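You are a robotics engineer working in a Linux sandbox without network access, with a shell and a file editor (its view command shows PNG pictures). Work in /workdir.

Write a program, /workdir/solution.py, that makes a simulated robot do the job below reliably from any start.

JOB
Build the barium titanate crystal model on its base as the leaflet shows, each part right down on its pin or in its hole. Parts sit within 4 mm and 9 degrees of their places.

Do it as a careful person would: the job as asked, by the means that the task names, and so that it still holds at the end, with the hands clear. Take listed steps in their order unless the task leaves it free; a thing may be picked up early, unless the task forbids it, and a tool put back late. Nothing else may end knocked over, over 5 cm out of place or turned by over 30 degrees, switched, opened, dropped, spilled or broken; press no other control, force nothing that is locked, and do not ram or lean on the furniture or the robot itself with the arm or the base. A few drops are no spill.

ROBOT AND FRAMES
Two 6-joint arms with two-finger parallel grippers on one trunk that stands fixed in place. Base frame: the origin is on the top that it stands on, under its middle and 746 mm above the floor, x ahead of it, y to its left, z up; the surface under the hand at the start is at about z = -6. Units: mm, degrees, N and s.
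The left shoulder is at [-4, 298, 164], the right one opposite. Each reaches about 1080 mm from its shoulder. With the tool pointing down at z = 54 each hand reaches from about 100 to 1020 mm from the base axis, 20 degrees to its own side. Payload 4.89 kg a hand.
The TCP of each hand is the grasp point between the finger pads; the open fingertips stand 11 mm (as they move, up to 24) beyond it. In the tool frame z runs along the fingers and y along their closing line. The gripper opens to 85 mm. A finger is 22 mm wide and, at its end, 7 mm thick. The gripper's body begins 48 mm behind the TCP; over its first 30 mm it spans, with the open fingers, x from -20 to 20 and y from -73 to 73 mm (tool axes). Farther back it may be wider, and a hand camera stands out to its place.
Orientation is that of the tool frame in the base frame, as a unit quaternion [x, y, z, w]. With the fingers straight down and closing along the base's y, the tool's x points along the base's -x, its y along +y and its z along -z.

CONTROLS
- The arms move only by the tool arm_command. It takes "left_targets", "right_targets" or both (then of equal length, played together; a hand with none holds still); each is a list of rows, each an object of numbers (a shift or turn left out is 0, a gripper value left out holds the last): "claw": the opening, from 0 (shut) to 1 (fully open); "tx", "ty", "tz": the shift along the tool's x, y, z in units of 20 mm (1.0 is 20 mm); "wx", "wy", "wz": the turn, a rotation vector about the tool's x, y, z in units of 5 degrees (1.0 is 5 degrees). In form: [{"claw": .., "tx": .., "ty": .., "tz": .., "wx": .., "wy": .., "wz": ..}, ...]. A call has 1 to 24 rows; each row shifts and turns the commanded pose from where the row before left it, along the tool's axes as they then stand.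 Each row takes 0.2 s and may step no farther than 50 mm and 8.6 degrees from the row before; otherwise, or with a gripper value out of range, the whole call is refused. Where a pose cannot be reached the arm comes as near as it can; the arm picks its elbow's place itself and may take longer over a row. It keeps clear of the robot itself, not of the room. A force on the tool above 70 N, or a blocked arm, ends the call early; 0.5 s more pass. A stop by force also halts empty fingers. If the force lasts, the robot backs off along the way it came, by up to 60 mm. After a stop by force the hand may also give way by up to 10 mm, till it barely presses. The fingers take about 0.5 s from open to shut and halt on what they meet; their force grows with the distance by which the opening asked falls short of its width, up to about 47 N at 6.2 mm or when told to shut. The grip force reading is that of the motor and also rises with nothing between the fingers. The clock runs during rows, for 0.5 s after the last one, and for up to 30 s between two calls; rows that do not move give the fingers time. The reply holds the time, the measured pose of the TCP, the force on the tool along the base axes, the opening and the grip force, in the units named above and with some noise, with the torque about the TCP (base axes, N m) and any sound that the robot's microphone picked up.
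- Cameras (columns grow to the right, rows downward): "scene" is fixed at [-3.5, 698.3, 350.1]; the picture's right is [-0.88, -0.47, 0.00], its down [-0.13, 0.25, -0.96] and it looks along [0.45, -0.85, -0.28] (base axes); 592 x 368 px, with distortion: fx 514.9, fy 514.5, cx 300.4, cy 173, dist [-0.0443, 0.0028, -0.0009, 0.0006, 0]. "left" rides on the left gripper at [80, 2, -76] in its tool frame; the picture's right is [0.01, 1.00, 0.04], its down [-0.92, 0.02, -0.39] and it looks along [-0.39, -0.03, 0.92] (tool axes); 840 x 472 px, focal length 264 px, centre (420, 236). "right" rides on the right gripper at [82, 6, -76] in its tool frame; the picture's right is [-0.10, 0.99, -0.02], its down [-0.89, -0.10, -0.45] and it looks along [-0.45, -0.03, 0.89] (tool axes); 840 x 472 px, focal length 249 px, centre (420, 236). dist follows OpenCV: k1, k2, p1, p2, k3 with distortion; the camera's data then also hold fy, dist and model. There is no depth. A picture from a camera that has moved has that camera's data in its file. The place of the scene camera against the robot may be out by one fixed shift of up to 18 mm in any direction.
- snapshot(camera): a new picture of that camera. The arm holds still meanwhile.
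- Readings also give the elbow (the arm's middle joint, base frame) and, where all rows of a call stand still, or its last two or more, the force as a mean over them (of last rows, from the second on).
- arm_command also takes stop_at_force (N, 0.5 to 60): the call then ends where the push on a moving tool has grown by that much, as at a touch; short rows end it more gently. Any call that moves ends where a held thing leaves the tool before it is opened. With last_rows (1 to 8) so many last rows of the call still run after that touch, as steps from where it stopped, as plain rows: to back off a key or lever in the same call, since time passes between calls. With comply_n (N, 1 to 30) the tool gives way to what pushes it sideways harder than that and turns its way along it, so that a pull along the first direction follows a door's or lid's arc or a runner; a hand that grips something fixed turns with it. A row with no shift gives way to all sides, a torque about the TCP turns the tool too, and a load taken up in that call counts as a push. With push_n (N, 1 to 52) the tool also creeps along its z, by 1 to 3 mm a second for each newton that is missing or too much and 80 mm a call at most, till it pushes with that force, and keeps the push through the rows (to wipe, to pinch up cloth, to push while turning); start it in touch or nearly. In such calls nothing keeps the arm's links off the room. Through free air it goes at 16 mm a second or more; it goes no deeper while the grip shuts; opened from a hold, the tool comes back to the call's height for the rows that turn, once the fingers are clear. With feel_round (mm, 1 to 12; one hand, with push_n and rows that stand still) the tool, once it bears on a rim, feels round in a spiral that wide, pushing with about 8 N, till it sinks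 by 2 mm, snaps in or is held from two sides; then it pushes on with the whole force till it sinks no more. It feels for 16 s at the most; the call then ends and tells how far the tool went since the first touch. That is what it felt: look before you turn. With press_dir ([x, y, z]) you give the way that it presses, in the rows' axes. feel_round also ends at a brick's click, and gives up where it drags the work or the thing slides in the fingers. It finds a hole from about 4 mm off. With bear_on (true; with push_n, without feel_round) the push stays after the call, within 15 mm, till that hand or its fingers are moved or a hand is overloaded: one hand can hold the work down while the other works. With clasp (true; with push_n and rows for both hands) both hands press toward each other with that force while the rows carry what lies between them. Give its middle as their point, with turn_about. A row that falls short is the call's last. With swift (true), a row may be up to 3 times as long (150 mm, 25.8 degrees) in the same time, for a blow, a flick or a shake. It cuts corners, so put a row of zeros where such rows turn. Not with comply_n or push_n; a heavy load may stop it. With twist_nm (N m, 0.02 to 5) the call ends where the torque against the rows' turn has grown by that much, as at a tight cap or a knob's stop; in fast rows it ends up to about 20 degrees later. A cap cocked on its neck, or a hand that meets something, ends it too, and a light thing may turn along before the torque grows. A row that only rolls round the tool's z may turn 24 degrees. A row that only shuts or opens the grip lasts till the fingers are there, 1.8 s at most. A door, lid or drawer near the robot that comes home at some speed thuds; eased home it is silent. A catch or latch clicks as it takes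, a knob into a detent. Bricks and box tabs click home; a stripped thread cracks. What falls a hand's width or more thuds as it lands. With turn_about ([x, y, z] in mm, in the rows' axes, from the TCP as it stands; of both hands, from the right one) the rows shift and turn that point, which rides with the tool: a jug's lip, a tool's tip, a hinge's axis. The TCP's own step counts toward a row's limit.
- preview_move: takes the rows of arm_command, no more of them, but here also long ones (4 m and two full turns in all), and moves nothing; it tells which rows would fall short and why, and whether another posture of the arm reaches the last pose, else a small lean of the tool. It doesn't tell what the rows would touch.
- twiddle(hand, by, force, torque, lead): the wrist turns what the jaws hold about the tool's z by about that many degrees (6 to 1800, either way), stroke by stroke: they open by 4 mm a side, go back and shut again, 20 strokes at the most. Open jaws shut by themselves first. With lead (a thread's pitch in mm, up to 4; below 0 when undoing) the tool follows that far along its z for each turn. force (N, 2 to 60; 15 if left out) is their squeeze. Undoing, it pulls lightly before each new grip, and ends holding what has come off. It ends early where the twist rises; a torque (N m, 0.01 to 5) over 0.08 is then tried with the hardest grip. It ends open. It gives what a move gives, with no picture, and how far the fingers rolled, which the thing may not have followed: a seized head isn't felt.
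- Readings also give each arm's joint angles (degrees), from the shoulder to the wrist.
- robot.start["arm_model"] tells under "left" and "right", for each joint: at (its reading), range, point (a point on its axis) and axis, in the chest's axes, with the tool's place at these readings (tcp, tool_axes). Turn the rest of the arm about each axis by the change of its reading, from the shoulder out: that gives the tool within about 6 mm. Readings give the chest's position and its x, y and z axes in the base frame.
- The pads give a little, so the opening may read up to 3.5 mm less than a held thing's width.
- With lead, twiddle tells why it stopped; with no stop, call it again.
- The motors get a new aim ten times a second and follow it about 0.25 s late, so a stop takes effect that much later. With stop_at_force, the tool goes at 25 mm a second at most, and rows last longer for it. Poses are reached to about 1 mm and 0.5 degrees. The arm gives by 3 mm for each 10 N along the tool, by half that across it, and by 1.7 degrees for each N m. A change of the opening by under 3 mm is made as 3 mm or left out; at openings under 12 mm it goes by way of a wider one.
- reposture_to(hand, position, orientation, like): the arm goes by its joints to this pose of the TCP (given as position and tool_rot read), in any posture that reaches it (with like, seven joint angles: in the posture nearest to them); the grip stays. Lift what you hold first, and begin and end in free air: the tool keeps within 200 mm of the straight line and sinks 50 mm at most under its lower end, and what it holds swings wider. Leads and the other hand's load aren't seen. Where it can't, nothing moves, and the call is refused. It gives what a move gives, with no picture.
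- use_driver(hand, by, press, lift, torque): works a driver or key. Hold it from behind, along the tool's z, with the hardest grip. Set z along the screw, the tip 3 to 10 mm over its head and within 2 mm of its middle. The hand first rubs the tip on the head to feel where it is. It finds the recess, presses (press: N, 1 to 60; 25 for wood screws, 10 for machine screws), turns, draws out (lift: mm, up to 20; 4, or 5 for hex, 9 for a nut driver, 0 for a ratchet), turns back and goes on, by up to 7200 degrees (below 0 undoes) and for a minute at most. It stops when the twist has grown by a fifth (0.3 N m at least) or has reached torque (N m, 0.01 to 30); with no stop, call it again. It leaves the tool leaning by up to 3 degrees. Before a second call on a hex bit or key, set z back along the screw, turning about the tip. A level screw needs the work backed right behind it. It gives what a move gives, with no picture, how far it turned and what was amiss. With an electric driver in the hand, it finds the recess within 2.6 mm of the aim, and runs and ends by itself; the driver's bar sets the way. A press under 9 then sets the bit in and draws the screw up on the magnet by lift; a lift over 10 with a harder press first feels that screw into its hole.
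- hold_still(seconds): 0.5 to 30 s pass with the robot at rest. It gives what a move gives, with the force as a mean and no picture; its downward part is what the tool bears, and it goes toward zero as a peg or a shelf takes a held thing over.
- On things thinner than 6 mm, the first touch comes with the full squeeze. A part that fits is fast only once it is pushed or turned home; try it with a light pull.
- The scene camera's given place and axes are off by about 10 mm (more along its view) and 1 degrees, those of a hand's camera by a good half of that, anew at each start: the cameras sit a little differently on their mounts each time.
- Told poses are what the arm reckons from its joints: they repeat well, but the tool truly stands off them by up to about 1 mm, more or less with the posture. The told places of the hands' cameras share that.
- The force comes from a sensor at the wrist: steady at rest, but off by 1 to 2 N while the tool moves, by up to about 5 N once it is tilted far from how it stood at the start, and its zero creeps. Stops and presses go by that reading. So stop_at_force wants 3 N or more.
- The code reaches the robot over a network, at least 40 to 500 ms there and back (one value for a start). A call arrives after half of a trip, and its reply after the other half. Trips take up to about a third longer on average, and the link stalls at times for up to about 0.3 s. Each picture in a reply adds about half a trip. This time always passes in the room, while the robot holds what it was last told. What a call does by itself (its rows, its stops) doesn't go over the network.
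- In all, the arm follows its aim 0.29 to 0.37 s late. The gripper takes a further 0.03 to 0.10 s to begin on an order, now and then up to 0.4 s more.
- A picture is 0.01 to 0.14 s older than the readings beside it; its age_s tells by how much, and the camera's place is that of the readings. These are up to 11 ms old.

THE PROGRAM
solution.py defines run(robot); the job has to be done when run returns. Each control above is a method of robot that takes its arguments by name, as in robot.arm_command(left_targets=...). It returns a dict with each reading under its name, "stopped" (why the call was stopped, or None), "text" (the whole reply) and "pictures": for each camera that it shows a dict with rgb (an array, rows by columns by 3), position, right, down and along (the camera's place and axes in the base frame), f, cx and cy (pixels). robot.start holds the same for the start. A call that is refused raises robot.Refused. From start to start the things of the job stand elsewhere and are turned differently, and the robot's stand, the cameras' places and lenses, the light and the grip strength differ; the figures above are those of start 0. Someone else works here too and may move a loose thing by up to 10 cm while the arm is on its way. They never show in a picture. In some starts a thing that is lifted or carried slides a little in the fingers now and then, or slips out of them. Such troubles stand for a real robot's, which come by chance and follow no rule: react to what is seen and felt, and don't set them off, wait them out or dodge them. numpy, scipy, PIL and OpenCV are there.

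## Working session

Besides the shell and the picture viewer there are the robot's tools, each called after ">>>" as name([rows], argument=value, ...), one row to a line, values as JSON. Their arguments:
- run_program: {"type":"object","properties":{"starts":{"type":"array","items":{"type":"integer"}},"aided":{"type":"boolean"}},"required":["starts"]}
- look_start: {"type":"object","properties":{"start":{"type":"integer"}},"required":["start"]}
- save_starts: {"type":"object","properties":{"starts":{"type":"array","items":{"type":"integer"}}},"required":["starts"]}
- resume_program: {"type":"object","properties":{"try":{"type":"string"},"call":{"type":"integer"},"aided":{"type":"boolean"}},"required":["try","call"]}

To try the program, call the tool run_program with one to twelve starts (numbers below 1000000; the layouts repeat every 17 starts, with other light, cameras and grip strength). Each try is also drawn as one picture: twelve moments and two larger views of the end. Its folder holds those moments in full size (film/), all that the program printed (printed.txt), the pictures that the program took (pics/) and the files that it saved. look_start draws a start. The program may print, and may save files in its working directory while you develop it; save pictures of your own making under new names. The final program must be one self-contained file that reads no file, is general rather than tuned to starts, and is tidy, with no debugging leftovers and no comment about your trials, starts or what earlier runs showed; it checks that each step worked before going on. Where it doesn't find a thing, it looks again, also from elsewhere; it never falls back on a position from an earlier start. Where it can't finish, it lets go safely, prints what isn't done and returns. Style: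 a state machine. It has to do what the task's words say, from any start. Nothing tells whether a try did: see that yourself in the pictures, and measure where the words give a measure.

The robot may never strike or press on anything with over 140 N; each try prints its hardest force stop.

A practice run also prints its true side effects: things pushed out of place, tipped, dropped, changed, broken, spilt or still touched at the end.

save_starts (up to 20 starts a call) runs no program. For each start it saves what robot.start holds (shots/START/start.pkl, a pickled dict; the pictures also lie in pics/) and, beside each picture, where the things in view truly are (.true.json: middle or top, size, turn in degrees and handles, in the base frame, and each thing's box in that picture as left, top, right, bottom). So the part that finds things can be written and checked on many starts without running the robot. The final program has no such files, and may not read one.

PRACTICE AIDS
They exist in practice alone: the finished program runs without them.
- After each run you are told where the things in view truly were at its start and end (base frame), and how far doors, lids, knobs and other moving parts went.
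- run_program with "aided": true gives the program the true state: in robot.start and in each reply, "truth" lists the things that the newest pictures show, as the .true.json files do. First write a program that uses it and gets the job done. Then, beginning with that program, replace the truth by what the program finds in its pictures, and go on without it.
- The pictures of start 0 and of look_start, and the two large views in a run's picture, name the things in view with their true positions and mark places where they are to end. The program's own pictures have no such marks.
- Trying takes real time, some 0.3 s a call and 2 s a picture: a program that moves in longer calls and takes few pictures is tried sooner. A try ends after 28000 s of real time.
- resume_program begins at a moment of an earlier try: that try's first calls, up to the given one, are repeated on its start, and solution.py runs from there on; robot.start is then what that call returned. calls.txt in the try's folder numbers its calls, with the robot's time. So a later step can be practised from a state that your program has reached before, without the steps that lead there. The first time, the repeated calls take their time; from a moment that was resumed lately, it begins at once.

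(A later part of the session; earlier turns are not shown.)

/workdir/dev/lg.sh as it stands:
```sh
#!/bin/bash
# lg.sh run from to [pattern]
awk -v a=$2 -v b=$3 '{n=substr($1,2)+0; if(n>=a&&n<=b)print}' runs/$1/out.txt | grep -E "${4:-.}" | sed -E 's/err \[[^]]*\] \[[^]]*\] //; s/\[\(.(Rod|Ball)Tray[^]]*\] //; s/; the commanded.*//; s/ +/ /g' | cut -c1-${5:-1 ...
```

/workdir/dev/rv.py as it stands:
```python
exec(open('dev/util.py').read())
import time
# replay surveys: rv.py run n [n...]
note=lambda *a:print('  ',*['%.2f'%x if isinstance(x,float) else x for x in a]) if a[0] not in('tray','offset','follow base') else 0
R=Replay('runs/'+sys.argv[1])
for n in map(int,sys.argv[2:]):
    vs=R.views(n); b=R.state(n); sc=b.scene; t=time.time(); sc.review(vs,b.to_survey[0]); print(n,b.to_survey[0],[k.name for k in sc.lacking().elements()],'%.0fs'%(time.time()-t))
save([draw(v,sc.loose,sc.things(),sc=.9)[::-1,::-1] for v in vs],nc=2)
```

```bash
cd /workdir; grep -n "stopped on its way" -B3 runs/018_start103/out.txt | cut -c1-260 | head -8; dev/lg.sh 018_start100 370 470 '' 200 | head -90
```

```text
137-[110] right 5 t 166.00 [ 309.34 -266.78   63.5 ] err [ 0.16  0.28 -0.  ] [-0.01  0.03 -0.  ] F [-0.7  0.3 -1. ] w 33.30 None 
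138-[110] == CARRY 2 #17 cpu 32
139-[112] right 10 t 168.40 [ 385.61 -141.43   80.92] err [-22.01 -36.47  -6.02] [ -0.79  -0.59 -17.37] F [-0.3  0.  -0.2] w 0.00 stopped in row 7 (right hand): the held thing left the tool; the commanded pose is now the measured one 
140:[112] !! the right arm was stopped on its way 
[370] left 5 t 603.50 [319.98 234.92 127.62] F [ 0.7 -0.1 -0.1] w 12.40 None 
[370] == CARRY 12 #86 cpu 114
[372] right 9 t 606.80 [ 394.83 -360.96 220. ] F [ 0. -0.5 -1. ] w 20.40 None 
[374] left 5 t 608.70 [320.04 234.88 242.66] F [ 0.9 -0.2 -0.5] w 12.40 None 
[375] left 24 t 614.30 [ 349.83 -146.49 161.48] F [ 0.6 -0.2 0.5] w 26.40 None 
[376] left 2 t 615.60 [ 349.28 -146.37 161.7 ] F [ 0.8 -0.2 0.7] w 0.00 None 
[376] !! DROP 12
[376] !! slip 
[376] == RECOVER 12 #87 cpu 115
[378] left 7 t 618.90 [ 348.9 -146.29 216.91] F [0.9 0.4 0. ] w 0.00 stopped in row 3 (left hand): the held thing left the tool
[378] == SURVEY 12 #88 cpu 115
[380] left 11 t 622.10 [350. 196.49 300. ] F [ 0.7 -0.2 -0.2] w 0.00 None 
[382] left 6 t 624.60 [320.46 201.45 460. ] F [ 0.7 0.8 -0.3] w 0.00 None 
[384] right 15 t 628.50 [373.26 14.37 161.71] F [ 2.8 0.9 -0.1] w 84.80 None 
[387] right 15 t 632.80 [ 293.76 -159.73 216.81] F [ 1.2 0.5 -1.9] w 84.80 None 
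[390] right 14 t 636.90 [ 321.17 -204.69 266.97] F [-0.5 0.2 -0.6] w 84.80 None 
[393] right 14 t 640.90 [ 475.43 -177.43 229.91] F [-2.8 -0.1 0.8] w 84.80 None 
[394] follow base [ 0.4 0.32 -0.29] 0.97 511
[394] tray [ 267.76 -342.4 0.45] 0.71
[394] rod [474.3 -49.82 46.41] 1.58 0.42 464
[394] rod [ 467.35 -178.06 49.12] 0.26 0.36 463
[394] fallen 0.32 0.32 0.23 0.21 0.20 0.18 0.15 0.14
[394] rod [ 457.46 -209.18 7.51] 106.99 0.48 502
[394] [ 347.21 -146.65 11.25] 4 lacking [] tilted corner rod [ 469.23 -157.58 -8.66] 73.0;
[394] == APPROACH 12 #89 cpu 124
[396] left 9 t 655.70 [356.55 231.54 165.4 ] F [ 0.3 -1. 0.4] w 28.80 None 
[397] sighted corner rod [-0.08 -0.32 -0.01] 0.67 110 0.00 [ 0. 0. -1.] 28.73
[397] neighbours sq0.83 co0.65 co0.56
[397] == GRASP 12 #90 cpu 128
[398] left 12 t 660.40 [356.63 231.35 96.57] F [ 0.6 -0.1 0.8] w 28.80 None 
[399] left 2 t 661.80 [356.56 231.39 96.7 ] F [0.3 0.1 1.7] w 12.40 None 
[400] left 5 t 663.60 [356.59 231.49 124.85] F [ 0.8 0. -0.8] w 12.40 None 
[400] == CARRY 12 #91 cpu 128
[402] right 6 t 666.30 [ 483.47 -345.33 220. ] F [ 0. 0.8 -0.6] w 84.80 None 
[404] left 24 t 668.20 [ 349.46 -146.23 244.25] F [ 0.8 0.2 -0.7] w 0.00 stopped in row 6 (left hand): the held thing left the tool
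[404] !! the left arm was stopped on its way 
[404] == RECOVER 12 #92 cpu 128
[406] left 7 t 672.50 [356.9 231.1 300.9] F [0.9 0. 0.1] w 0.00 None 
[406] == SURVEY 12 #93 cpu 128
[408] left 8 t 675.10 [527.79 270.14 213.33] F [-0.7 -2.1 0.5] w 85.00 None 
[411] left 11 t 678.50 [408.42 178.07 254.11] F [ 1.1 -0.6 -0.5] w 85.00 None 
[414] left 14 t 682.60 [253.38 194.38 221.04] F [1.5 0.6 0.4] w 85.00 None 
[417] left 8 t 685.40 [385.82 371.8 244.45] F [ 0.6 -0.5 -0.6] w 85.00 None 
[418] tray [347.5 189.64 0.45] 0.80
[418] fallen 0.31 0.30 0.28 0.28 0.28 0.27 0.27 0.26
[418] [357.12 230.85 0.45] 4 lacking ['corner rod'] tilted corner rod [ 469.23 -157.58 -8.66] 73.0;
[418] == SURVEY 12 #94 cpu 137
[420] left 7 t 696.30 [495.39 276.12 152.88] F [-0.7 -0.9 1. ] w 85.00 None 
[423] left 15 t 700.50 [334.83 136.63 206.01] F [0.3 0.5 0.7] w 85.00 None 
[426] left 14 t 704.70 [295.76 164.04 205.3 ] F [ 0.9 -0.1 -0.1] w 85.00 None 
[429] left 7 t 707.30 [376.6 331.04 244.45] F [ 0.4 -0.2 0. ] w 85.00 None 
[430] tray [347.72 189.9 0.45] 0.81
[430] fallen 0.34 0.28 0.28 0.26 0.26 0.25 0.25 0.22
[430] rod [371.88 342.14 1.75] 97.52 0.62 484
[430] [347.91 190.08 0.45] 4 lacking [] tilted corner rod [ 469.23 -157.58 -8.66] 73.0; corner rod [386.77 394.94 -5.5 ] 82.5;
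[430] == APPROACH 12 #95 cpu 147
[432] left 16 t 722.00 [370.04 335.64 165.4 ] F [0. 1.4 1.5] w 26.00 None 
[433] sighted corner rod [0.77 0.03 0.01] 0.60 126 -105.75 [ 0.14 0.48 -0.87] 25.79
[434] left 5 t 724.00 [370.68 335.72 74.44] F [-0.1 1.7 0.7] w 26.00 None 
[435] sighted corner rod [-1.38 -0.77 0.07] 0.69 126 -106.91 [ 0.15 0.48 -0.87] 25.79
[435] == GRASP 12 #96 cpu 149
[436] left 11 t 728.10 [369.41 334.92 19.51] F [-0.5 1.9 0.5] w 26.00 None 
[437] left 2 t 729.50 [369.44 334.91 19.39] F [-0.3 1.1 1.4] w 9.60 None 
[438] left 5 t 731.40 [369.46 334.91 47.3 ] F [0.7 1.7 0.4] w 9.60 None 
[438] == CARRY 12 #97 cpu 149
[440] right 5 t 736.10 [ 483.47 -345.33 330. ] F [-0.1 0.5 -1. ] w 84.80 None 
[442] left 24 t 741.80 [353.59 10.87 208.88] F [-0.7 2.5 1.4] w 9.60 None 
[443] left 14 t 745.00 [ 345.15 -161.97 128.88] F [-1.4 3.5 4.4] w 9.60 stopped in row 13 (left hand): the force on the tool passed its limit at 90 N (the readings are from after the stop)
[443] !! the left arm was stopped on its way 
[443] == RECOVER 12 #98 cpu 152
[445] left 5 t 749.00 [ 347.2 -163.9 228.5] F [-1.4 3.3 0.6] w 9.60 None {'stops so far': '1, the hardest at 90 N'}
[445] == CARRY 12 #99 cpu 152
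[447] right 5 t 751.00 [ 488.36 -457.48 330. ] F [ 1. 0.8 -1.1] w 84.80 None {'stops so far': '1, the hardest at 90 N'}
[449] left 6 t 752.70 [ 349.27 -162.62 128.88] F [-1.8 3.2 6.3] w 9.60 stopped in row 5 (left hand): the force on the tool passed its limit at 87 N (the readings are from after the stop)
[449] !! the left arm was stopped on its way 
[449] == RECOVER 12 #100 cpu 152
[451] left 5 t 756.60 [ 349.5 -162.1 227.8] F [-1.5 3. 0.6] w 9.60 None {'stops so far': '2, the hardest at 90 N'}
[451] == CARRY 12 #101 cpu 152
[453] left 6 t 758.50 [ 343.03 -161.19 128.88] F [-2.1 3.4 5.2] w 9.60 stopped in row 6 (left hand): the force on the tool passed its limit at 94 N (the readings are from after the stop)
[453] !! the left arm was stopped on its way 
[453] == RECOVER 12 #102 cpu 152
[455] left 5 t 762.40 [ 345.8 -163.1 212.2] F [-0.9 3.1 1. ] w 9.60 None {'stops so far': '3, the hardest at 94 N'}
[455] == CARRY 12 #103 cpu 152
[457] left 5 t 764.10 [ 348.45 -162.57 128.88] F [-1.9 3.5 4.6] w 9.60 stopped in row 4 (left hand): the force on the tool passed its limit at 79 N (the readings are from after the stop)
[457] !! the left arm was stopped on its way 
[457] == RECOVER 12 #104 cpu 152
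[459] left 5 t 768.00 [ 346.6 -163.8 227.6] F [-1.3 3.7 1.8] w 9.60 None {'stops so far': '4, the hardest at 94 N'}
[459] == LAY_DOWN 12 #105 cpu 152
[461] left 24 t 774.10 [392.64 285.36 108.13] F [-2. 1.1 1. ] w 9.60 None {'stops so far': '4, the hardest at 94 N'}
[462] left 1 t 775.10 [392.64 285.36 100.74] F [-1.9 1. 1. ] w 9.60 None {'stops so far': '4, the hardest at 94 N'}
```

View /workdir/runs/018_start100/film.png

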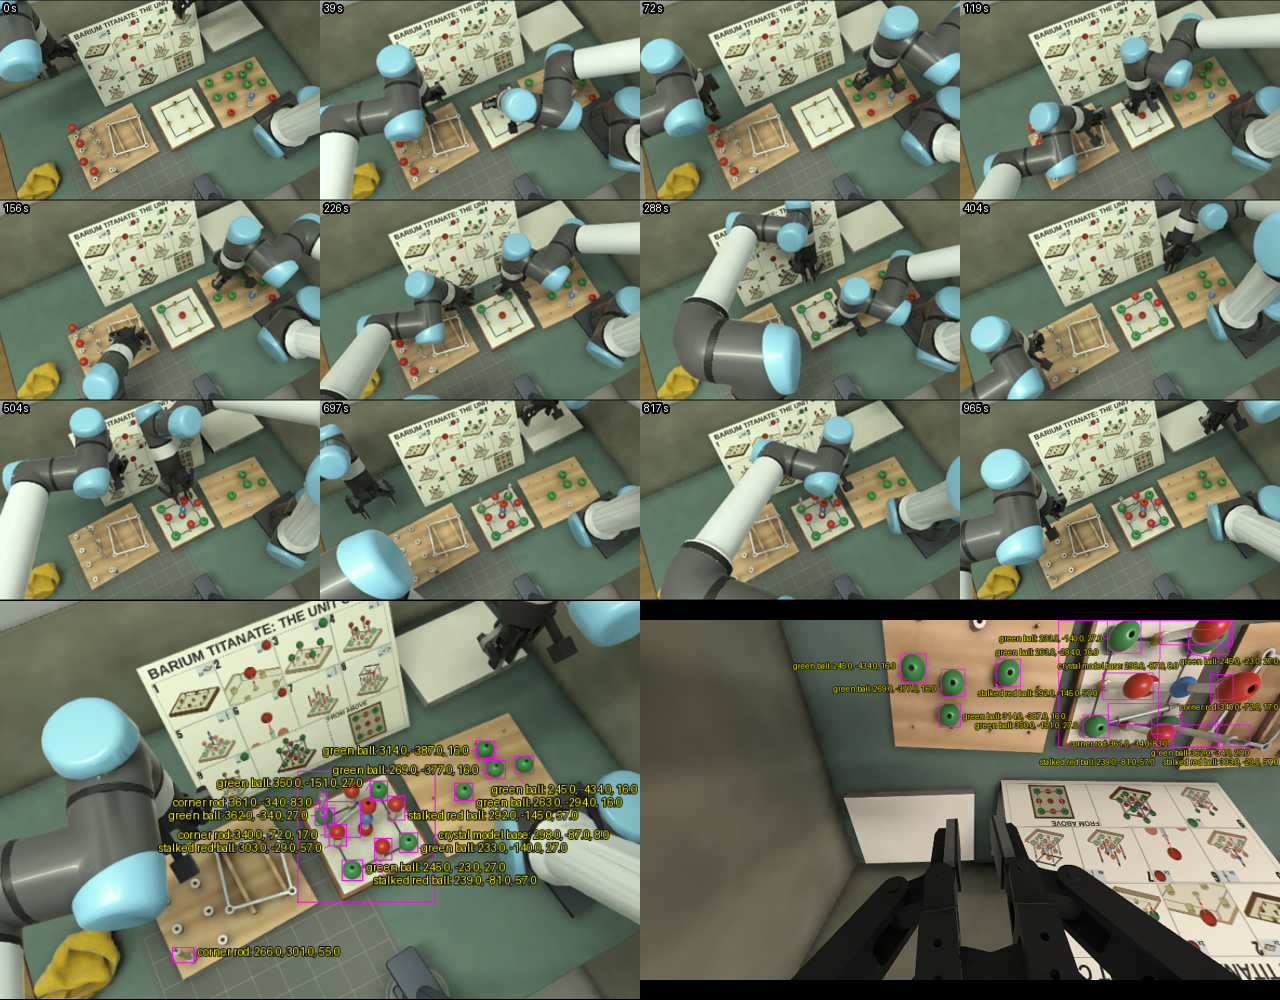

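```bash
cd /workdir; for d in runs/01[0-8]_start*; do [ -f $d/out.txt ] && awk -v d=$d '/!! DROP/{last=NR} /== (CARRY|ALIGN|INSERT|GRASP|RECOVER|LAY_DOWN)/{st=$3" "$4} /left the tool/{ if(!(last && NR-last<6)) {match($0,/stopped in row [0-9]+/); print d, st, $1,$2,$3, substr($0,RSTART,RLENGTH)} }' $d/out.txt; done; python dev/rv.py 018_start100 88 | cut -c1-150
```

```text
runs/016_start145 CARRY 18 [472] left 18 stopped in row 4
runs/016_start151 CARRY 15 [384] left 22 stopped in row 22
runs/017_start145 CARRY 4 [154] left 24 stopped in row 23
runs/018_start100 CARRY 12 [404] left 24 stopped in row 6
runs/018_start103 CARRY 2 [112] right 10 stopped in row 7
runs/018_start126 CARRY 12 [381] left 24 stopped in row 4
   rod [474.3  -49.82  46.41] 1.58 0.42 464
   rod [ 467.35 -178.06   49.12] 0.26 0.36 463
   fallen 0.32 0.32 0.23 0.21 0.20 0.18 0.15 0.14
   rod [ 457.46 -209.18    7.51] 106.99 0.48 502
88 [ 347.21 -146.65   11.25] [] 9s
```

View /workdir/tmp/a.png

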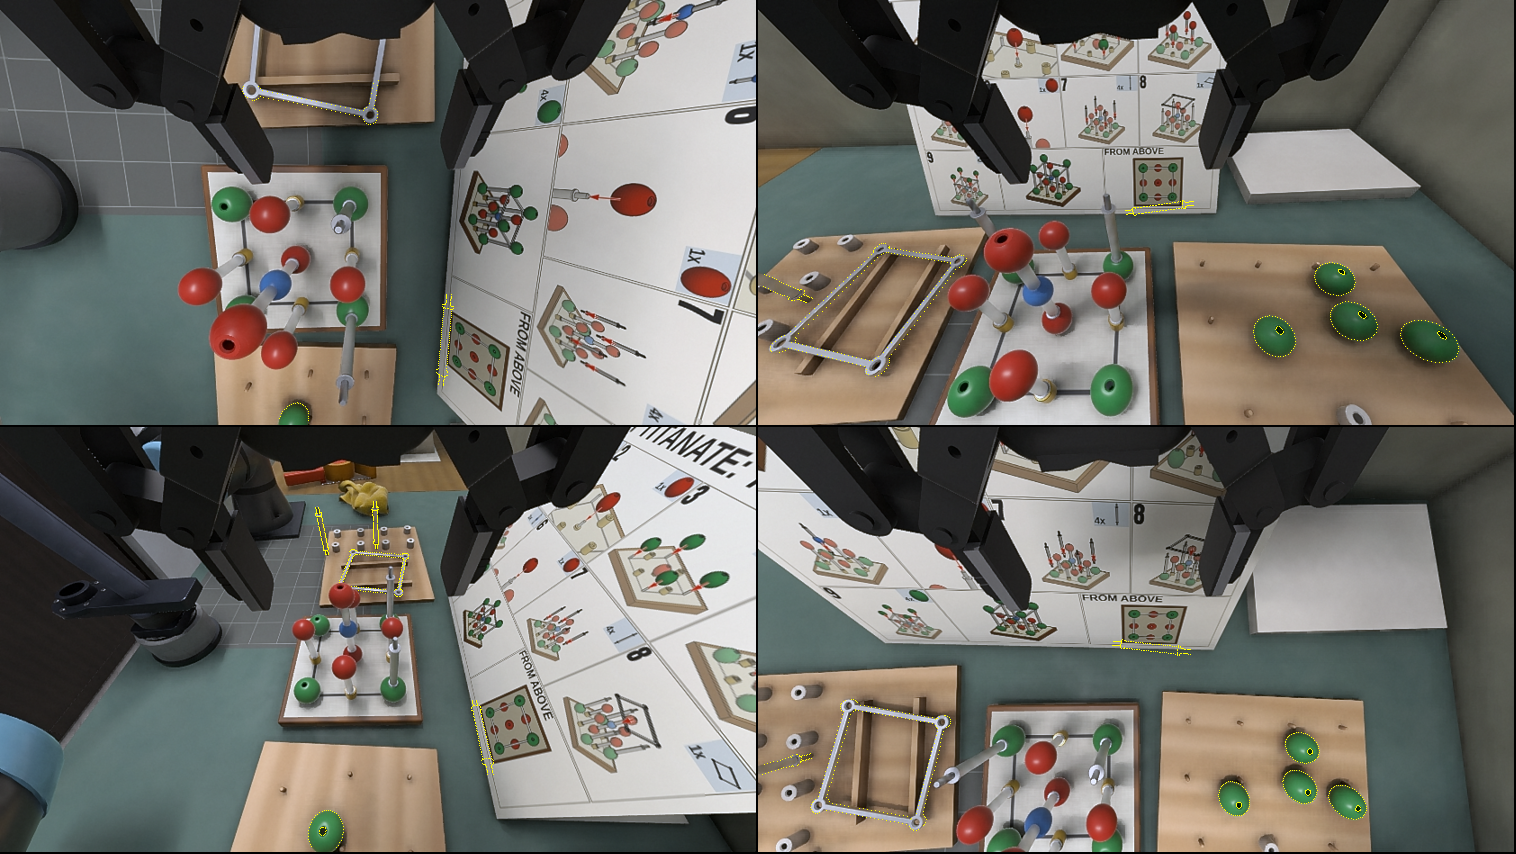

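```bash
cd /workdir; dev/lg.sh 018_start101 306 440 '==|!!|rod|load|poor|offset|depth|bearer|stopped|fallen' 170 | grep -v neighbours | head -70
```

```text
[306] !! DROP 11
[306] !! slip 
[306] == RECOVER 11 #71 cpu 92
[308] == SURVEY 11 #72 cpu 92
[322] rod [ 485.2 -214.59 53.85] 2.07 0.39 335
[322] fallen 0.24 0.20 0.18 0.18 0.18 0.17 0.16 0.16
[322] [389.76 -74.13 16.6 ] 4 lacking ['corner rod'] tilted
[322] == SURVEY 11 #73 cpu 101
[334] fallen 0.20 0.17 0.16 0.13 0.11 0.11 0.11 0.10
[334] [335.78 151.72 4.53] 4 lacking ['corner rod'] tilted
[334] == SURVEY 11 #74 cpu 110
[346] fallen 0.42 0.35 0.33 0.28 0.23 0.21 0.21 0.19
[346] rod [ 365.66 -344.11 11.16] 90.00 0.52 272
[346] [ 296.2 -403.66 4.53] 4 lacking [] tilted corner rod [ 375.63 -287.35 11.16] 90.0;
[346] == APPROACH 11 #75 cpu 120
[349] sighted corner rod [-0.01 0.2 0. ] 0.80 110 0.00 [ 0. 0. -1.] 29.26
[349] == GRASP 11 #76 cpu 125
[352] == CARRY 11 #77 cpu 125
[354] !! the right arm was stopped on its way 
[354] == RECOVER 11 #78 cpu 125
[356] == CARRY 11 #79 cpu 125
[358] == ALIGN 11 #80 cpu 125
[362] poor 0.45
[366] load [-25.63 2.11 -5.23] [ -1.39 -15.33 -0.01] 0.67 278
[366] bearer [ 0.58 0.27 -0.23] 0.30 0.77 160
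[366] !! the corner rod is not over its seat 
[366] == RECOVER 11 #81 cpu 142
[368] == CARRY 11 #82 cpu 142
[370] == ALIGN 11 #83 cpu 142
[374] poor 0.56
[378] load [-2.7 -0.01 -1.28] [ 0.06 -1.19 0.04] 0.63 297
[378] bearer [-0.7 0.17 0.03] 0.48 0.74 155
[378] == INSERT 11 #84 cpu 158
[379] right 17 t 677.80 [389.57 -75.02 129.81] F [ 1.3 -0.2 1.9] w 12.90 stopped in row 8 (right hand): the force on the tool changed by as much as was asked
[379] depth0 [ 0.73 -0.38 20.69]
[383] poor 0.46
[387] load [-5.56 0.89 19.56] [-1.81 -8.88 -0.34] 0.72 303
[387] offset [-9.15 0.63 -0.31] 8.99
[387] !! the corner rod did not go right down 
[387] == RECOVER 11 #85 cpu 175
[389] == CARRY 11 #86 cpu 175
[393] == ALIGN 11 #87 cpu 175
[397] poor 0.34
[401] load [ 0.91 -1.37 -24.16] [1.74 4.93 0.54] 0.68 272
[401] bearer [-0.39 0.11 0.05] 0.12 0.70 146
[401] !! the corner rod is not over its seat 
[401] == RECOVER 11 #88 cpu 194
[403] == LAY_DOWN 11 #89 cpu 194
[408] right 17 t 751.80 [407.39 135.38 97.11] F [-0.1 -1. 1.4] w 12.90 stopped in row 17 (right hand): the force on the tool changed by as much as was asked
[408] depth0 [ 0.11 -0.28 2.49]
[410] == SURVEY 11 #90 cpu 195
[426] [407.38 134.62 4.53] 4 lacking [] tilted corner rod [ 375.63 -287.35 11.16] 90.0;
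[426] == APPROACH 11 #91 cpu 198
[429] sighted corner rod [-0.47 0.39 -0.01] 0.67 105 60.00 [-0.01 -0. -1. ] 29.26
[429] == GRASP 11 #92 cpu 202
[432] == CARRY 11 #93 cpu 202
[434] == ALIGN 11 #94 cpu 202
[438] load [-1.35 -0.25 0.98] [-0.26 -0.65 0. ] 0.61 191
[438] bearer [-0.67 -0.64 -0.08] 0.66 0.73 110
[438] == INSERT 11 #95 cpu 204
[439] left 17 t 804.30 [389.47 -74.86 133.57] F [0.7 1.8 3.8] w 12.90 stopped in row 9 (left hand): the force on the tool changed by as much as was asked
[439] depth0 [ 0.53 -0.44 20.53]
```

```bash
cd /workdir; dev/lg.sh 018_start102 295 340 '==|!!|evidence|lacking|offset' 170 | head -14; echo; dev/lg.sh 018_start110 261 310 '==|!!|evidence|lacking|offset' 170 | head -14; echo; dev/lg.sh 018_start126 381 450 '==|!!|rod|fallen|lacking|offset' 170 | head -24
```

```text
[295] !! DROP 9
[295] !! slip 
[295] == RECOVER 9 #65 cpu 97
[297] == SURVEY 9 #66 cpu 97
[313] evidence blue centre ball [340.29 -58.31 27.27] 0.78
[313] [343.85 -84.77 14.12] 4 lacking [] tilted blue centre ball [298.43 -97.18 23. ] 86.3;
[313] == APPROACH 9 #67 cpu 116
[313] !! no blue centre ball is within reach 
[313] == RECOVER 9 #68 cpu 120
[314] == SURVEY 9 #69 cpu 120
[328] evidence blue centre ball [340.26 -57.93 26.85] 0.80
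[328] [340.43 -58.26 14.72] 4 lacking [] tilted blue centre ball [298.08 -96.57 21.87] 85.7;
[328] == APPROACH 9 #70 cpu 133
[328] !! no blue centre ball is within reach 

[261] !! DROP 8
[261] !! slip 
[261] == RECOVER 8 #57 cpu 98
[263] == SURVEY 8 #58 cpu 98
[277] [ 281.85 -144.03 14.14] 4 lacking ['stalked red ball'] tilted
[277] == SURVEY 8 #59 cpu 99
[289] [329.35 127.23 3.97] 4 lacking ['stalked red ball'] tilted
[289] == SURVEY 8 #60 cpu 105
[301] evidence stalked red ball [ 112.31 -347.13 9.39] 0.51
[301] [ 287.38 -400.02 3.97] 4 lacking [] tilted stalked red ball [ 54.54 -308.21 -8.69] 75.4;
[301] == APPROACH 8 #61 cpu 109
[301] !! no stalked red ball is within reach 
[301] == RECOVER 8 #62 cpu 109
[302] == SURVEY 8 #63 cpu 109

[381] !! the left arm was stopped on its way 
[381] == RECOVER 12 #88 cpu 121
[383] == SURVEY 12 #89 cpu 121
[395] rod [291.79 313.54 57.17] 1.15 0.38 412
[395] fallen 0.37 0.29 0.26 0.25 0.23 0.22 0.21 0.18
[395] rod [288.77 391.19 7.83] 90.00 0.53 503
[395] [294.92 350.15 1.45] 4 lacking [] tilted corner rod [401.7 169.26 -1.23] 90.0; corner rod [281.9 446.2 7.83] 90.0;
[395] == APPROACH 12 #90 cpu 132
[398] sighted corner rod [ 0.44 -0.36 0. ] 0.64 105 -30.00 [-0.22 0.13 -0.97] 28.76
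[398] == GRASP 12 #91 cpu 141
[401] == CARRY 12 #92 cpu 141
[404] == ALIGN 12 #93 cpu 141
[408] == INSERT 12 #94 cpu 143
[411] offset [0.37 0.21 0.24] 0.45
[411] == RELEASE 12 #95 cpu 145
[415] shown corner rod 0.74 218
[415] offset [0.49 0.26 0.83] 0.07
[415] == APPROACH 13 #96 cpu 146
[418] sighted corner rod [ 0.48 -0.83 0.01] 0.62 126 -82.89 [-0.06 0.5 -0.87] 25.81
[420] sighted corner rod [-0.4 0.5 0.04] 0.71 122 -83.34 [-0.06 0.5 -0.87] 25.81
[420] == GRASP 13 #97 cpu 148
[424] == CARRY 13 #98 cpu 149
[426] == ALIGN 13 #99 cpu 149
[430] == INSERT 13 #100 cpu 150
```

```bash
cd /workdir; dev/lg.sh 018_start106 238 345 '==|!!|evidence|lacking|sighted|load|poor|offset|depth|refind' 190 | head -60; echo; dev/lg.sh 018_start127 221 470 '!!|evidence|lacking|rod \[|fallen|UNDO|LAY' 190 | grep -v sighted | head -40
```

```text
[238] !! DROP 8
[238] !! slip 
[238] == RECOVER 8 #54 cpu 77
[240] == SURVEY 8 #55 cpu 77
[254] evidence stalked red ball [449.51 44.63 22.03] 0.75
[254] [ 307.51 -121.13 18.84] 4 lacking [] tilted stalked red ball [406.58 -10.18 0.75] 73.0;
[254] == APPROACH 8 #56 cpu 80
[257] sighted stalked red ball [ 0.13 0.5 -0.04] 0.81 99 52.07 [ 0. 0. -1.] 45.10
[257] !! a drilled red ball is no longer where it was 
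[257] == RECOVER 8 #57 cpu 81
[258] == SURVEY 8 #58 cpu 81
[270] refind drilled red ball [-0.11 -1.14 0.45] 0.19 256
[270] refind blue centre ball [-3.8 -0.29 0.55] 0.17 515
[270] evidence drilled red ball [405.64 134.34 21.66] 0.89
[270] evidence blue centre ball [415.63 95.52 21.19] 0.68
[270] [393.79 84.03 8.2 ] 4 lacking [] tilted stalked red ball [406.24 -9.5 0.72] 71.9; blue centre ball [462.21 128.28 26.9 ] 95.9;
[270] == APPROACH 8 #59 cpu 92
[273] sighted stalked red ball [-0.17 -0.09 -0.03] 0.72 97 51.53 [-0.16 -0.2 -0.97] 45.10
[275] sighted stalked red ball [ 0.5 0.18 -0.09] 0.80 97 51.14 [-0.16 -0.2 -0.97] 45.10
[275] == GRASP 8 #60 cpu 93
[278] == CARRY 8 #61 cpu 93
[283] == ALIGN 8 #62 cpu 93
[283] !! there is no place to watch from 
[283] == RECOVER 8 #63 cpu 95
[285] == CARRY 8 #64 cpu 95
[287] == ALIGN 8 #65 cpu 95
[287] !! there is no place to watch from 
[287] == RECOVER 8 #66 cpu 97
[289] == CARRY 8 #67 cpu 97
[291] == ALIGN 8 #68 cpu 97
[295] poor 0.74
[299] load [ 0.68 -0.53 -0.56] [-0.02 0.58 0.03] 0.72 207
[299] == INSERT 8 #69 cpu 112
[300] depth0 [ 0.08 -0.1 0.45]
[300] !! there is no place to watch from 
[300] == RECOVER 8 #70 cpu 114
[302] == CARRY 8 #71 cpu 114
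[306] == ALIGN 8 #72 cpu 115
[306] !! there is no place to watch from 
[306] == RECOVER 8 #73 cpu 117
[308] == LAY_DOWN 8 #74 cpu 117
[311] depth0 [-0.59 -0.18 -2.33]
[313] == SURVEY 8 #75 cpu 118
[325] refind blue centre ball [ 0.21 -0.09 -0.23] 0.60 550
[325] refind stalked red ball [-2.73 2.65 -0.34] 0.07 379
[325] evidence stalked red ball [388.38 155.87 23.07] 0.70
[325] [304.88 105.3 8.2 ] 4 lacking [] tilted blue centre ball [462.27 128.4 26.64] 95.9; stalked red ball [338.83 104.33 10.71] 80.1;
[325] == APPROACH 8 #76 cpu 126
[325] !! no stalked red ball is within reach 
[325] == RECOVER 8 #77 cpu 139
[326] == SURVEY 8 #78 cpu 139
[338] refind blue centre ball [ 0.3 0.31 -0.45] 0.59 595
[338] evidence stalked red ball [388.49 155.83 22.84] 0.69
[338] [368.53 135.42 8.2 ] 4 lacking [] tilted blue centre ball [462.9 128.27 26.1 ] 95.8; stalked red ball [338.72 110.56 -4.45] 67.6;
[338] == APPROACH 8 #79 cpu 146
[338] !! no stalked red ball is within reach 
[338] == FINISH 8 #80 cpu 160

[221] !! DROP 7
[221] !! slip 
[237] evidence stalked red ball [ 378.71 -175.99 27.24] 0.52
[237] [ 335.89 -206.38 14.91] 4 lacking [] tilted stalked red ball [ 343.87 -237.39 13.71] 78.6;
[237] == UNDO 7 #51 cpu 99
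[243] == LAY_DOWN 6 #54 cpu 107
[264] evidence stalked red ball [304.96 77.27 16.77] 0.62
[264] [361.65 54.55 4.17] 4 lacking [] tilted stalked red ball [ 343.87 -237.39 13.71] 78.6; drilled red ball [400.02 196.78 3.85] 4.6; stalked red ball [371.59 49.85 9.72] 83.9;
[264] == UNDO 6 #57 cpu 124
[270] == LAY_DOWN 5 #60 cpu 132
[288] [ 300.98 -509.86 4.17] 4 lacking [] tilted stalked red ball [ 343.87 -237.39 13.71] 78.6; drilled red ball [400.02 196.78 3.85] 4.6; stalked red ball [371.59 49.85 9.72] 83.9;
[434] !! DROP 11
[434] !! slip 
[450] fallen 0.20 0.19 0.18 0.18 0.17 0.17 0.15 0.13
[450] [400.67 -95.21 15. ] 4 lacking ['corner rod'] tilted
[462] fallen 0.23 0.20 0.17 0.17 0.16 0.16 0.15 0.14
[462] [329.36 126.67 4.17] 4 lacking ['corner rod'] tilted
```

```bash
cd /workdir; dev/lg.sh 018_start103 112 1326 '!!|lacking|UNDO|LAY|RELEASE' 150 | sed -E 's/#[0-9]+ cpu [0-9]+//' | awk '/RELEASE|UNDO|LAY/{printf "%s:%s%s ", $1,$3,$4; next}{print}' | cut -c1-260 | head -70; cat dev/devtail.py
```

```text
[112] !! the right arm was stopped on its way 
[126] [ 363.29 -178.22 17.43] 4 lacking [] tilted green ball [ 336.62 -200.43 6.6 ] 65.0;
[134]:LAY_DOWN2 [157] [ 322.5 -252.2 6.85] 4 lacking [] tilted green ball [ 312.75 -243.4 15.06] 63.9;
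[165]:LAY_DOWN2 [182] [ 349.14 -255.96 6.85] 4 lacking [] tilted
[201]:RELEASE2 [226]:RELEASE3 [241] !! DROP 4
[241] !! slip 
[256] [ 273.11 -138.57 17.13] 4 lacking [] tilted green ball [ 257.9 -207.31 11.73] 85.0;
[264]:LAY_DOWN4 [281] [ 348.87 -256.02 6.85] 4 lacking [] tilted green ball [ 359.93 -245.32 21.34] 85.0;
[289]:LAY_DOWN4 [306] [ 349.24 -255.98 6.85] 4 lacking [] tilted green ball [ 344.1 -256.32 23.24] 90.0;
[314]:LAY_DOWN4 [331] [ 348.33 -256.45 6.85] 4 lacking [] tilted green ball [ 362.67 -248.9 20.78] 85.0;
[339]:LAY_DOWN4 [356] [ 349.11 -256.19 6.85] 4 lacking [] tilted green ball [ 363.3 -249.52 22.54] 90.0;
[364]:LAY_DOWN4 [381] [ 348.83 -256.05 6.85] 4 lacking [] tilted green ball [ 333.36 -261.68 22.31] 90.0;
[389]:LAY_DOWN4 [406] [ 348.82 -255.77 6.85] 4 lacking [] tilted green ball [ 350.5 -255.49 20.44] 85.0;
[414]:LAY_DOWN4 [433] [ 266.13 -268.69 6.85] 4 lacking [] tilted drilled red ball [ 335.16 -420.33 6.48] 5.4;
[452]:RELEASE4 [477]:RELEASE5 [494]:RELEASE6 [517]:RELEASE7 [540]:RELEASE8 [561]:RELEASE9 [570] !! a drilled red ball is no longer where it was 
[583] [ 336.48 -419.1 6.85] 4 lacking [] tilted
[600]:RELEASE10 [621]:RELEASE11 [637] !! DROP 12
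[637] !! slip 
[655] [ 384. -141.19 18.11] 4 lacking ['corner rod'] tilted
[667] [350.41 212.44 6.85] 4 lacking [] tilted corner rod [408.09 221.53 12.95] 90.0;
[686] !! the corner rod is not over its seat 
[708] !! the corner rod did not go right down 
[720] !! the corner rod is not over its seat 
[742] !! the corner rod did not go right down 
[744]:LAY_DOWN12 [762] [384.99 112.15 6.85] 4 lacking [] tilted corner rod [407.62 223.57 12.09] 88.5; corner rod [385.06 112.44 8.09] 5.7;
[779]:RELEASE12 [804]:RELEASE13 [808] !! no corner rod is within reach 
[821] [403.32 276.34 6.85] 4 lacking ['corner rod'] tilted
[833] [349.03 214.61 6.85] 4 lacking [] tilted corner rod [408.07 222.94 12.95] 90.0;
[833] !! no corner rod is within reach 
[846] [402.22 275.58 6.85] 4 lacking [] tilted corner rod [400.01 328.26 12.95] 90.0;
[846] !! no corner rod is within reach 
[859] [404.09 275.45 6.85] 4 lacking [] tilted corner rod [407.96 222.82 12.95] 90.0;
[859] !! no corner rod is within reach 
[872] [403.69 275.61 6.85] 4 lacking [] tilted corner rod [398.05 328.53 12.95] 90.0;
[872] !! no corner rod is within reach 
[885] [404.1 275.91 6.85] 4 lacking ['corner rod'] tilted
[897] [350.58 212.92 6.85] 4 lacking ['corner rod'] tilted
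[909] [ 293.52 -346.72 6.85] 4 lacking ['corner rod'] tilted
[921] [328.97 -84.43 18.56] 4 lacking ['corner rod'] tilted
[935] [128.97 45.57 -1.12] 4 lacking ['corner rod'] tilted
[949] [ 128.97 -214.43 -1.12] 4 lacking ['corner rod'] tilted
[961] [518.97 235.57 -1.12] 4 lacking ['corner rod'] tilted
[973] [ 518.97 -404.43 -1.12] 4 lacking ['corner rod'] tilted
[985] [328.97 395.57 -1.12] 4 lacking [] tilted corner rod [400.02 328.66 12.95] 90.0;
[985] !! no corner rod is within reach 
[998] [402.29 275.75 6.85] 4 lacking [] tilted corner rod [294.69 214.19 12.95] 90.0;
[998] !! no corner rod is within reach 
[1011] [290.77 267. 6.85] 4 lacking ['corner rod'] tilted
[1023] [350.58 212.92 6.85] 4 lacking ['corner rod'] tilted
[1036] [ 293.52 -346.72 6.85] 4 lacking ['corner rod'] tilted
[1052] [329.2 -84.39 17.96] 4 lacking [] tilted corner rod [ 307.04 -206.28 12.95] 90.0;
[1055] !! a corner rod is no longer where it was 
[1068] [ 312.52 -258.96 6.85] 4 lacking [] tilted corner rod [ 318.22 -312.24 12.95] 90.0;
[1089]:RELEASE14 [1115]:RELEASE15 [1138]:RELEASE16 [1157]:RELEASE17 [1178]:RELEASE18 [1193] !! DROP 19
[1193] !! slip 
[1207] [ 251.6 -222.71 6.85] 4 lacking ['green ball'] tilted
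[1219] [350.58 212.92 6.85] 4 lacking ['green ball'] tilted
[1231] [ 293.52 -346.72 6.85] 4 lacking [] tilted green ball [ 434.24 -191.99 7.23] 65.0;
[1239]:LAY_DOWN19 [1256] [ 340. -307.01 6.85] 4 lacking [] tilted green ball [ 329.9 -296.29 16.33] 66.0;
[1264]:LAY_DOWN19 [1281] [ 340.62 -307.77 6.85] 4 lacking [] tilted
[1300]:RELEASE19 


# ---- development only
import io, pickle, time, traceback, types
np.set_printoptions(precision=2, suppress=True, linewidth=200)
_DEV = dict(out=None, calls=[], states=[], t0=time.process_time())
def note(*a):
    a = ['%.2f' % x if isinstance(x, (float, np.floating)) else x for x in a]
    print('[%d]' % len(_DEV['calls']), *a, file=_DEV['out'], flush=True)
def extras(rep):
    if 'felt' in rep.get('text','') or 'touch' in rep.get('text','') or 'sound' in rep.get('text','').lower(): return repr(rep['text'])
    return {a: b for a, b in rep.items() if not a.startswith(('left', 'right', 'chest', 'head', 'text', 'pictures', 'truth', 'stopped')) and a != 't' and b is not None} or ''
def _names():
    return {id(v): k for k, v in globals().items() if isinstance(v, (type, types.FunctionType, Kind)) and getattr(v, '__module__', None) == Kind.__module__}
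def dumps(obj, robot=None):
    names = _names(); f = io.BytesIO(); p = pickle.Pickler(f, 2)
    p.persistent_id = lambda o: 'robot' if o is robot and o is not None else names.get(id(o)); p.dump(obj); return f.getvalue()
def loads(data, robot=None):
    u = pickle.Unpickler(io.BytesIO(data)); u.persistent_load = lambda n: robot if n == 'robot' else globals()[n]; return u.load()
Gripper.__reduce_ex__ = lambda s, proto: (Gripper, (s.origin, s.axes, s.width))
def checkpoint(builder, state):
    _DEV['states'].append((len(_DEV['calls']), state.name, dumps(builder, builder.robot)))
    return '#%d cpu %.0f' % (len(_DEV['states']) - 1, time.process_time() - _DEV['t0'])
class Recorder:
    def __init__(s, robot): s._r = robot; s.start = robot.start; s.Refused = robot.Refused
    def __getattr__(s, name):
        def call(**k):
            rep = getattr(s._r, name)(**k)
            keep = dict(rep); keep['pictures'] = {c: {a: b for a, b in p.items() if a != 'rgb'} for c, p in (rep.get('pictures') or {}).items()}
            _DEV['calls'].append((name, k, keep)); return rep
        return call
_run = run
def run(robot):
    _DEV['out'] = open('out.txt', 'w'); t0 = time.time()
    try: _run(Recorder(robot))
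    except Exception: note(traceback.format_exc()); print('CRASH', traceback.format_exc()[-300:])
    note('real', time.time() - t0)
    pickle.dump((_DEV['calls'], _DEV['states']), open('rec.pkl', 'wb'))
```

```bash
cd /workdir; dev/lg.sh 018_start103 256 335 'sighted|evidence|refind|depth|lacking|GRASP|LAY|^.[0-9]+. right' 150 | grep -v -E "w 84|w 85" | head -50
```

```text
[256] evidence green ball [ 264.55 -192.83 13.53] 0.70
[256] [ 273.11 -138.57 17.13] 4 lacking [] tilted green ball [ 257.9 -207.31 11.73] 85.0;
[258] right 12 t 454.10 [ 264.24 -189.57 172.6 ] F [0.3 0.2 0.4] w 50.30 None 
[259] sighted green ball [-0.08 -0.28 0.01] 0.92 39 -84.75 [ 0.02 -0.26 -0.97] 49.75
[260] right 4 t 456.00 [ 264.16 -189.85 86.59] F [ 0.4 -0.2 0.9] w 50.30 None 
[261] sighted green ball [0.08 0.35 0.02] 0.86 51 -84.75 [ 0.02 -0.26 -0.97] 49.75
[261] == GRASP 4 #46 cpu 110
[262] right 11 t 460.20 [ 264.25 -189.49 31.61] F [0.2 0. 0.9] w 50.30 None 
[263] right 2 t 461.70 [ 264.23 -189.34 31.73] F [ 0.4 -0.1 0.7] w 34.00 None 
[264] right 5 t 463.50 [ 264.22 -189.24 59.81] F [ 0.2 -0.6 -0.5] w 34.00 None 
[264] == LAY_DOWN 4 #47 cpu 110
[266] right 20 t 473.00 [ 354.63 -260.99 60.28] F [-0.2 0.6 -0.3] w 34.00 None 
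[267] right 9 t 475.80 [ 354.63 -260.99 37.28] F [0. 0.1 0.1] w 34.00 stopped in row 9 (right hand): the force on the tool changed by as much as was a
[267] depth0 [ 0.47 -0.01 0.72]
[268] right 2 t 477.30 [ 355.1 -261. 41. ] F [-0.2 0.5 -0.6] w 50.00 None 
[269] right 5 t 479.20 [ 355.07 -261. 95.97] F [-0.5 0.5 -1.4] w 49.60 None 
[281] [ 348.87 -256.02 6.85] 4 lacking [] tilted green ball [ 359.93 -245.32 21.34] 85.0;
[283] right 11 t 525.40 [ 352.55 -251.75 172.6 ] F [ 0.8 -0.4 0.6] w 50.30 None 
[284] sighted green ball [-0.35 -0.19 -0.01] 1.00 36 65.88 [-0.2 -0.46 -0.87] 49.75
[285] right 4 t 527.40 [ 352.2 -251.94 91.89] F [0.1 0. 0.7] w 50.30 None 
[286] sighted green ball [ 0.18 -0.06 -0.02] 0.94 36 65.88 [-0.2 -0.46 -0.87] 49.75
[286] == GRASP 4 #50 cpu 141
[287] right 12 t 531.70 [ 352.38 -252.01 36.87] F [-0.1 0.3 1.1] w 50.30 None 
[288] right 2 t 533.30 [ 352.21 -252. 36.82] F [0. 0. 1.2] w 33.70 None 
[289] right 5 t 535.20 [ 352.11 -252. 64.84] F [ 0. 0.5 -0.6] w 33.70 None 
[289] == LAY_DOWN 4 #51 cpu 141
[291] right 8 t 541.50 [ 343.83 -255.53 57.63] F [-0.1 0.7 0.1] w 33.70 None 
[292] right 9 t 544.40 [ 343.83 -255.53 34.63] F [-0.1 0.3 1.5] w 33.70 stopped in row 9 (right hand): the force on the tool changed by as much as was
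[292] depth0 [0.87 0.03 1.27]
[293] right 2 t 545.80 [ 344.7 -255.5 38.9] F [0. 0.5 0.1] w 50.30 None 
[294] right 5 t 547.70 [ 344.7 -255.5 93.9] F [ 0.6 1.2 -0.4] w 50.30 None 
[306] [ 349.24 -255.98 6.85] 4 lacking [] tilted green ball [ 344.1 -256.32 23.24] 90.0;
[308] right 15 t 588.60 [ 365.43 -251.99 172.6 ] F [0.3 0.4 0.4] w 50.30 None 
[309] sighted green ball [-0.16 -0.23 -0.01] 1.00 34 -10.00 [-0.49 0.09 -0.87] 49.75
[310] right 4 t 590.50 [ 365.27 -252.22 89.81] F [-0.7 0.6 0.2] w 50.30 None 
[311] sighted green ball [ 0.31 0.14 -0.03] 1.00 35 -10.00 [-0.49 0.09 -0.87] 49.75
[311] == GRASP 4 #54 cpu 169
[312] right 12 t 594.80 [ 365.58 -252.07 34.79] F [-0.5 1. 0.2] w 50.30 None 
[313] right 2 t 596.50 [ 365.61 -252.02 34.82] F [-0.2 0.5 -0.2] w 33.70 None 
[314] right 5 t 598.30 [ 365.67 -251.98 62.87] F [-0.4 0.4 -1.3] w 33.70 None 
[314] == LAY_DOWN 4 #55 cpu 169
[316] right 2 t 605.90 [ 354.98 -257. 56.52] F [-0.1 0.3 -0.7] w 33.70 None 
[317] right 9 t 608.70 [ 354.98 -257. 33.52] F [-1. 0. 3.6] w 33.70 None 
[317] depth0 [-0.08 -0.4 -1.52]
[318] right 2 t 610.10 [ 354.97 -257.04 33.67] F [-0.3 0.6 -0.3] w 49.30 None 
[319] right 5 t 612.00 [ 354.95 -257.09 88.77] F [-0.9 0.3 -1.3] w 49.30 None 
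[331] [ 348.33 -256.45 6.85] 4 lacking [] tilted green ball [ 362.67 -248.9 20.78] 85.0;
[333] right 14 t 648.50 [ 345.04 -255.56 172.6 ] F [0.1 0.3 0.3] w 50.30 None 
[334] sighted green ball [ 0.24 0.26 -0.01] 0.96 45 -4.22 [ 0.26 -0.02 -0.97] 49.75
[335] right 4 t 650.50 [ 345.29 -255.3 89.62] F [-0.1 0.6 0.2] w 50.30 None 
```

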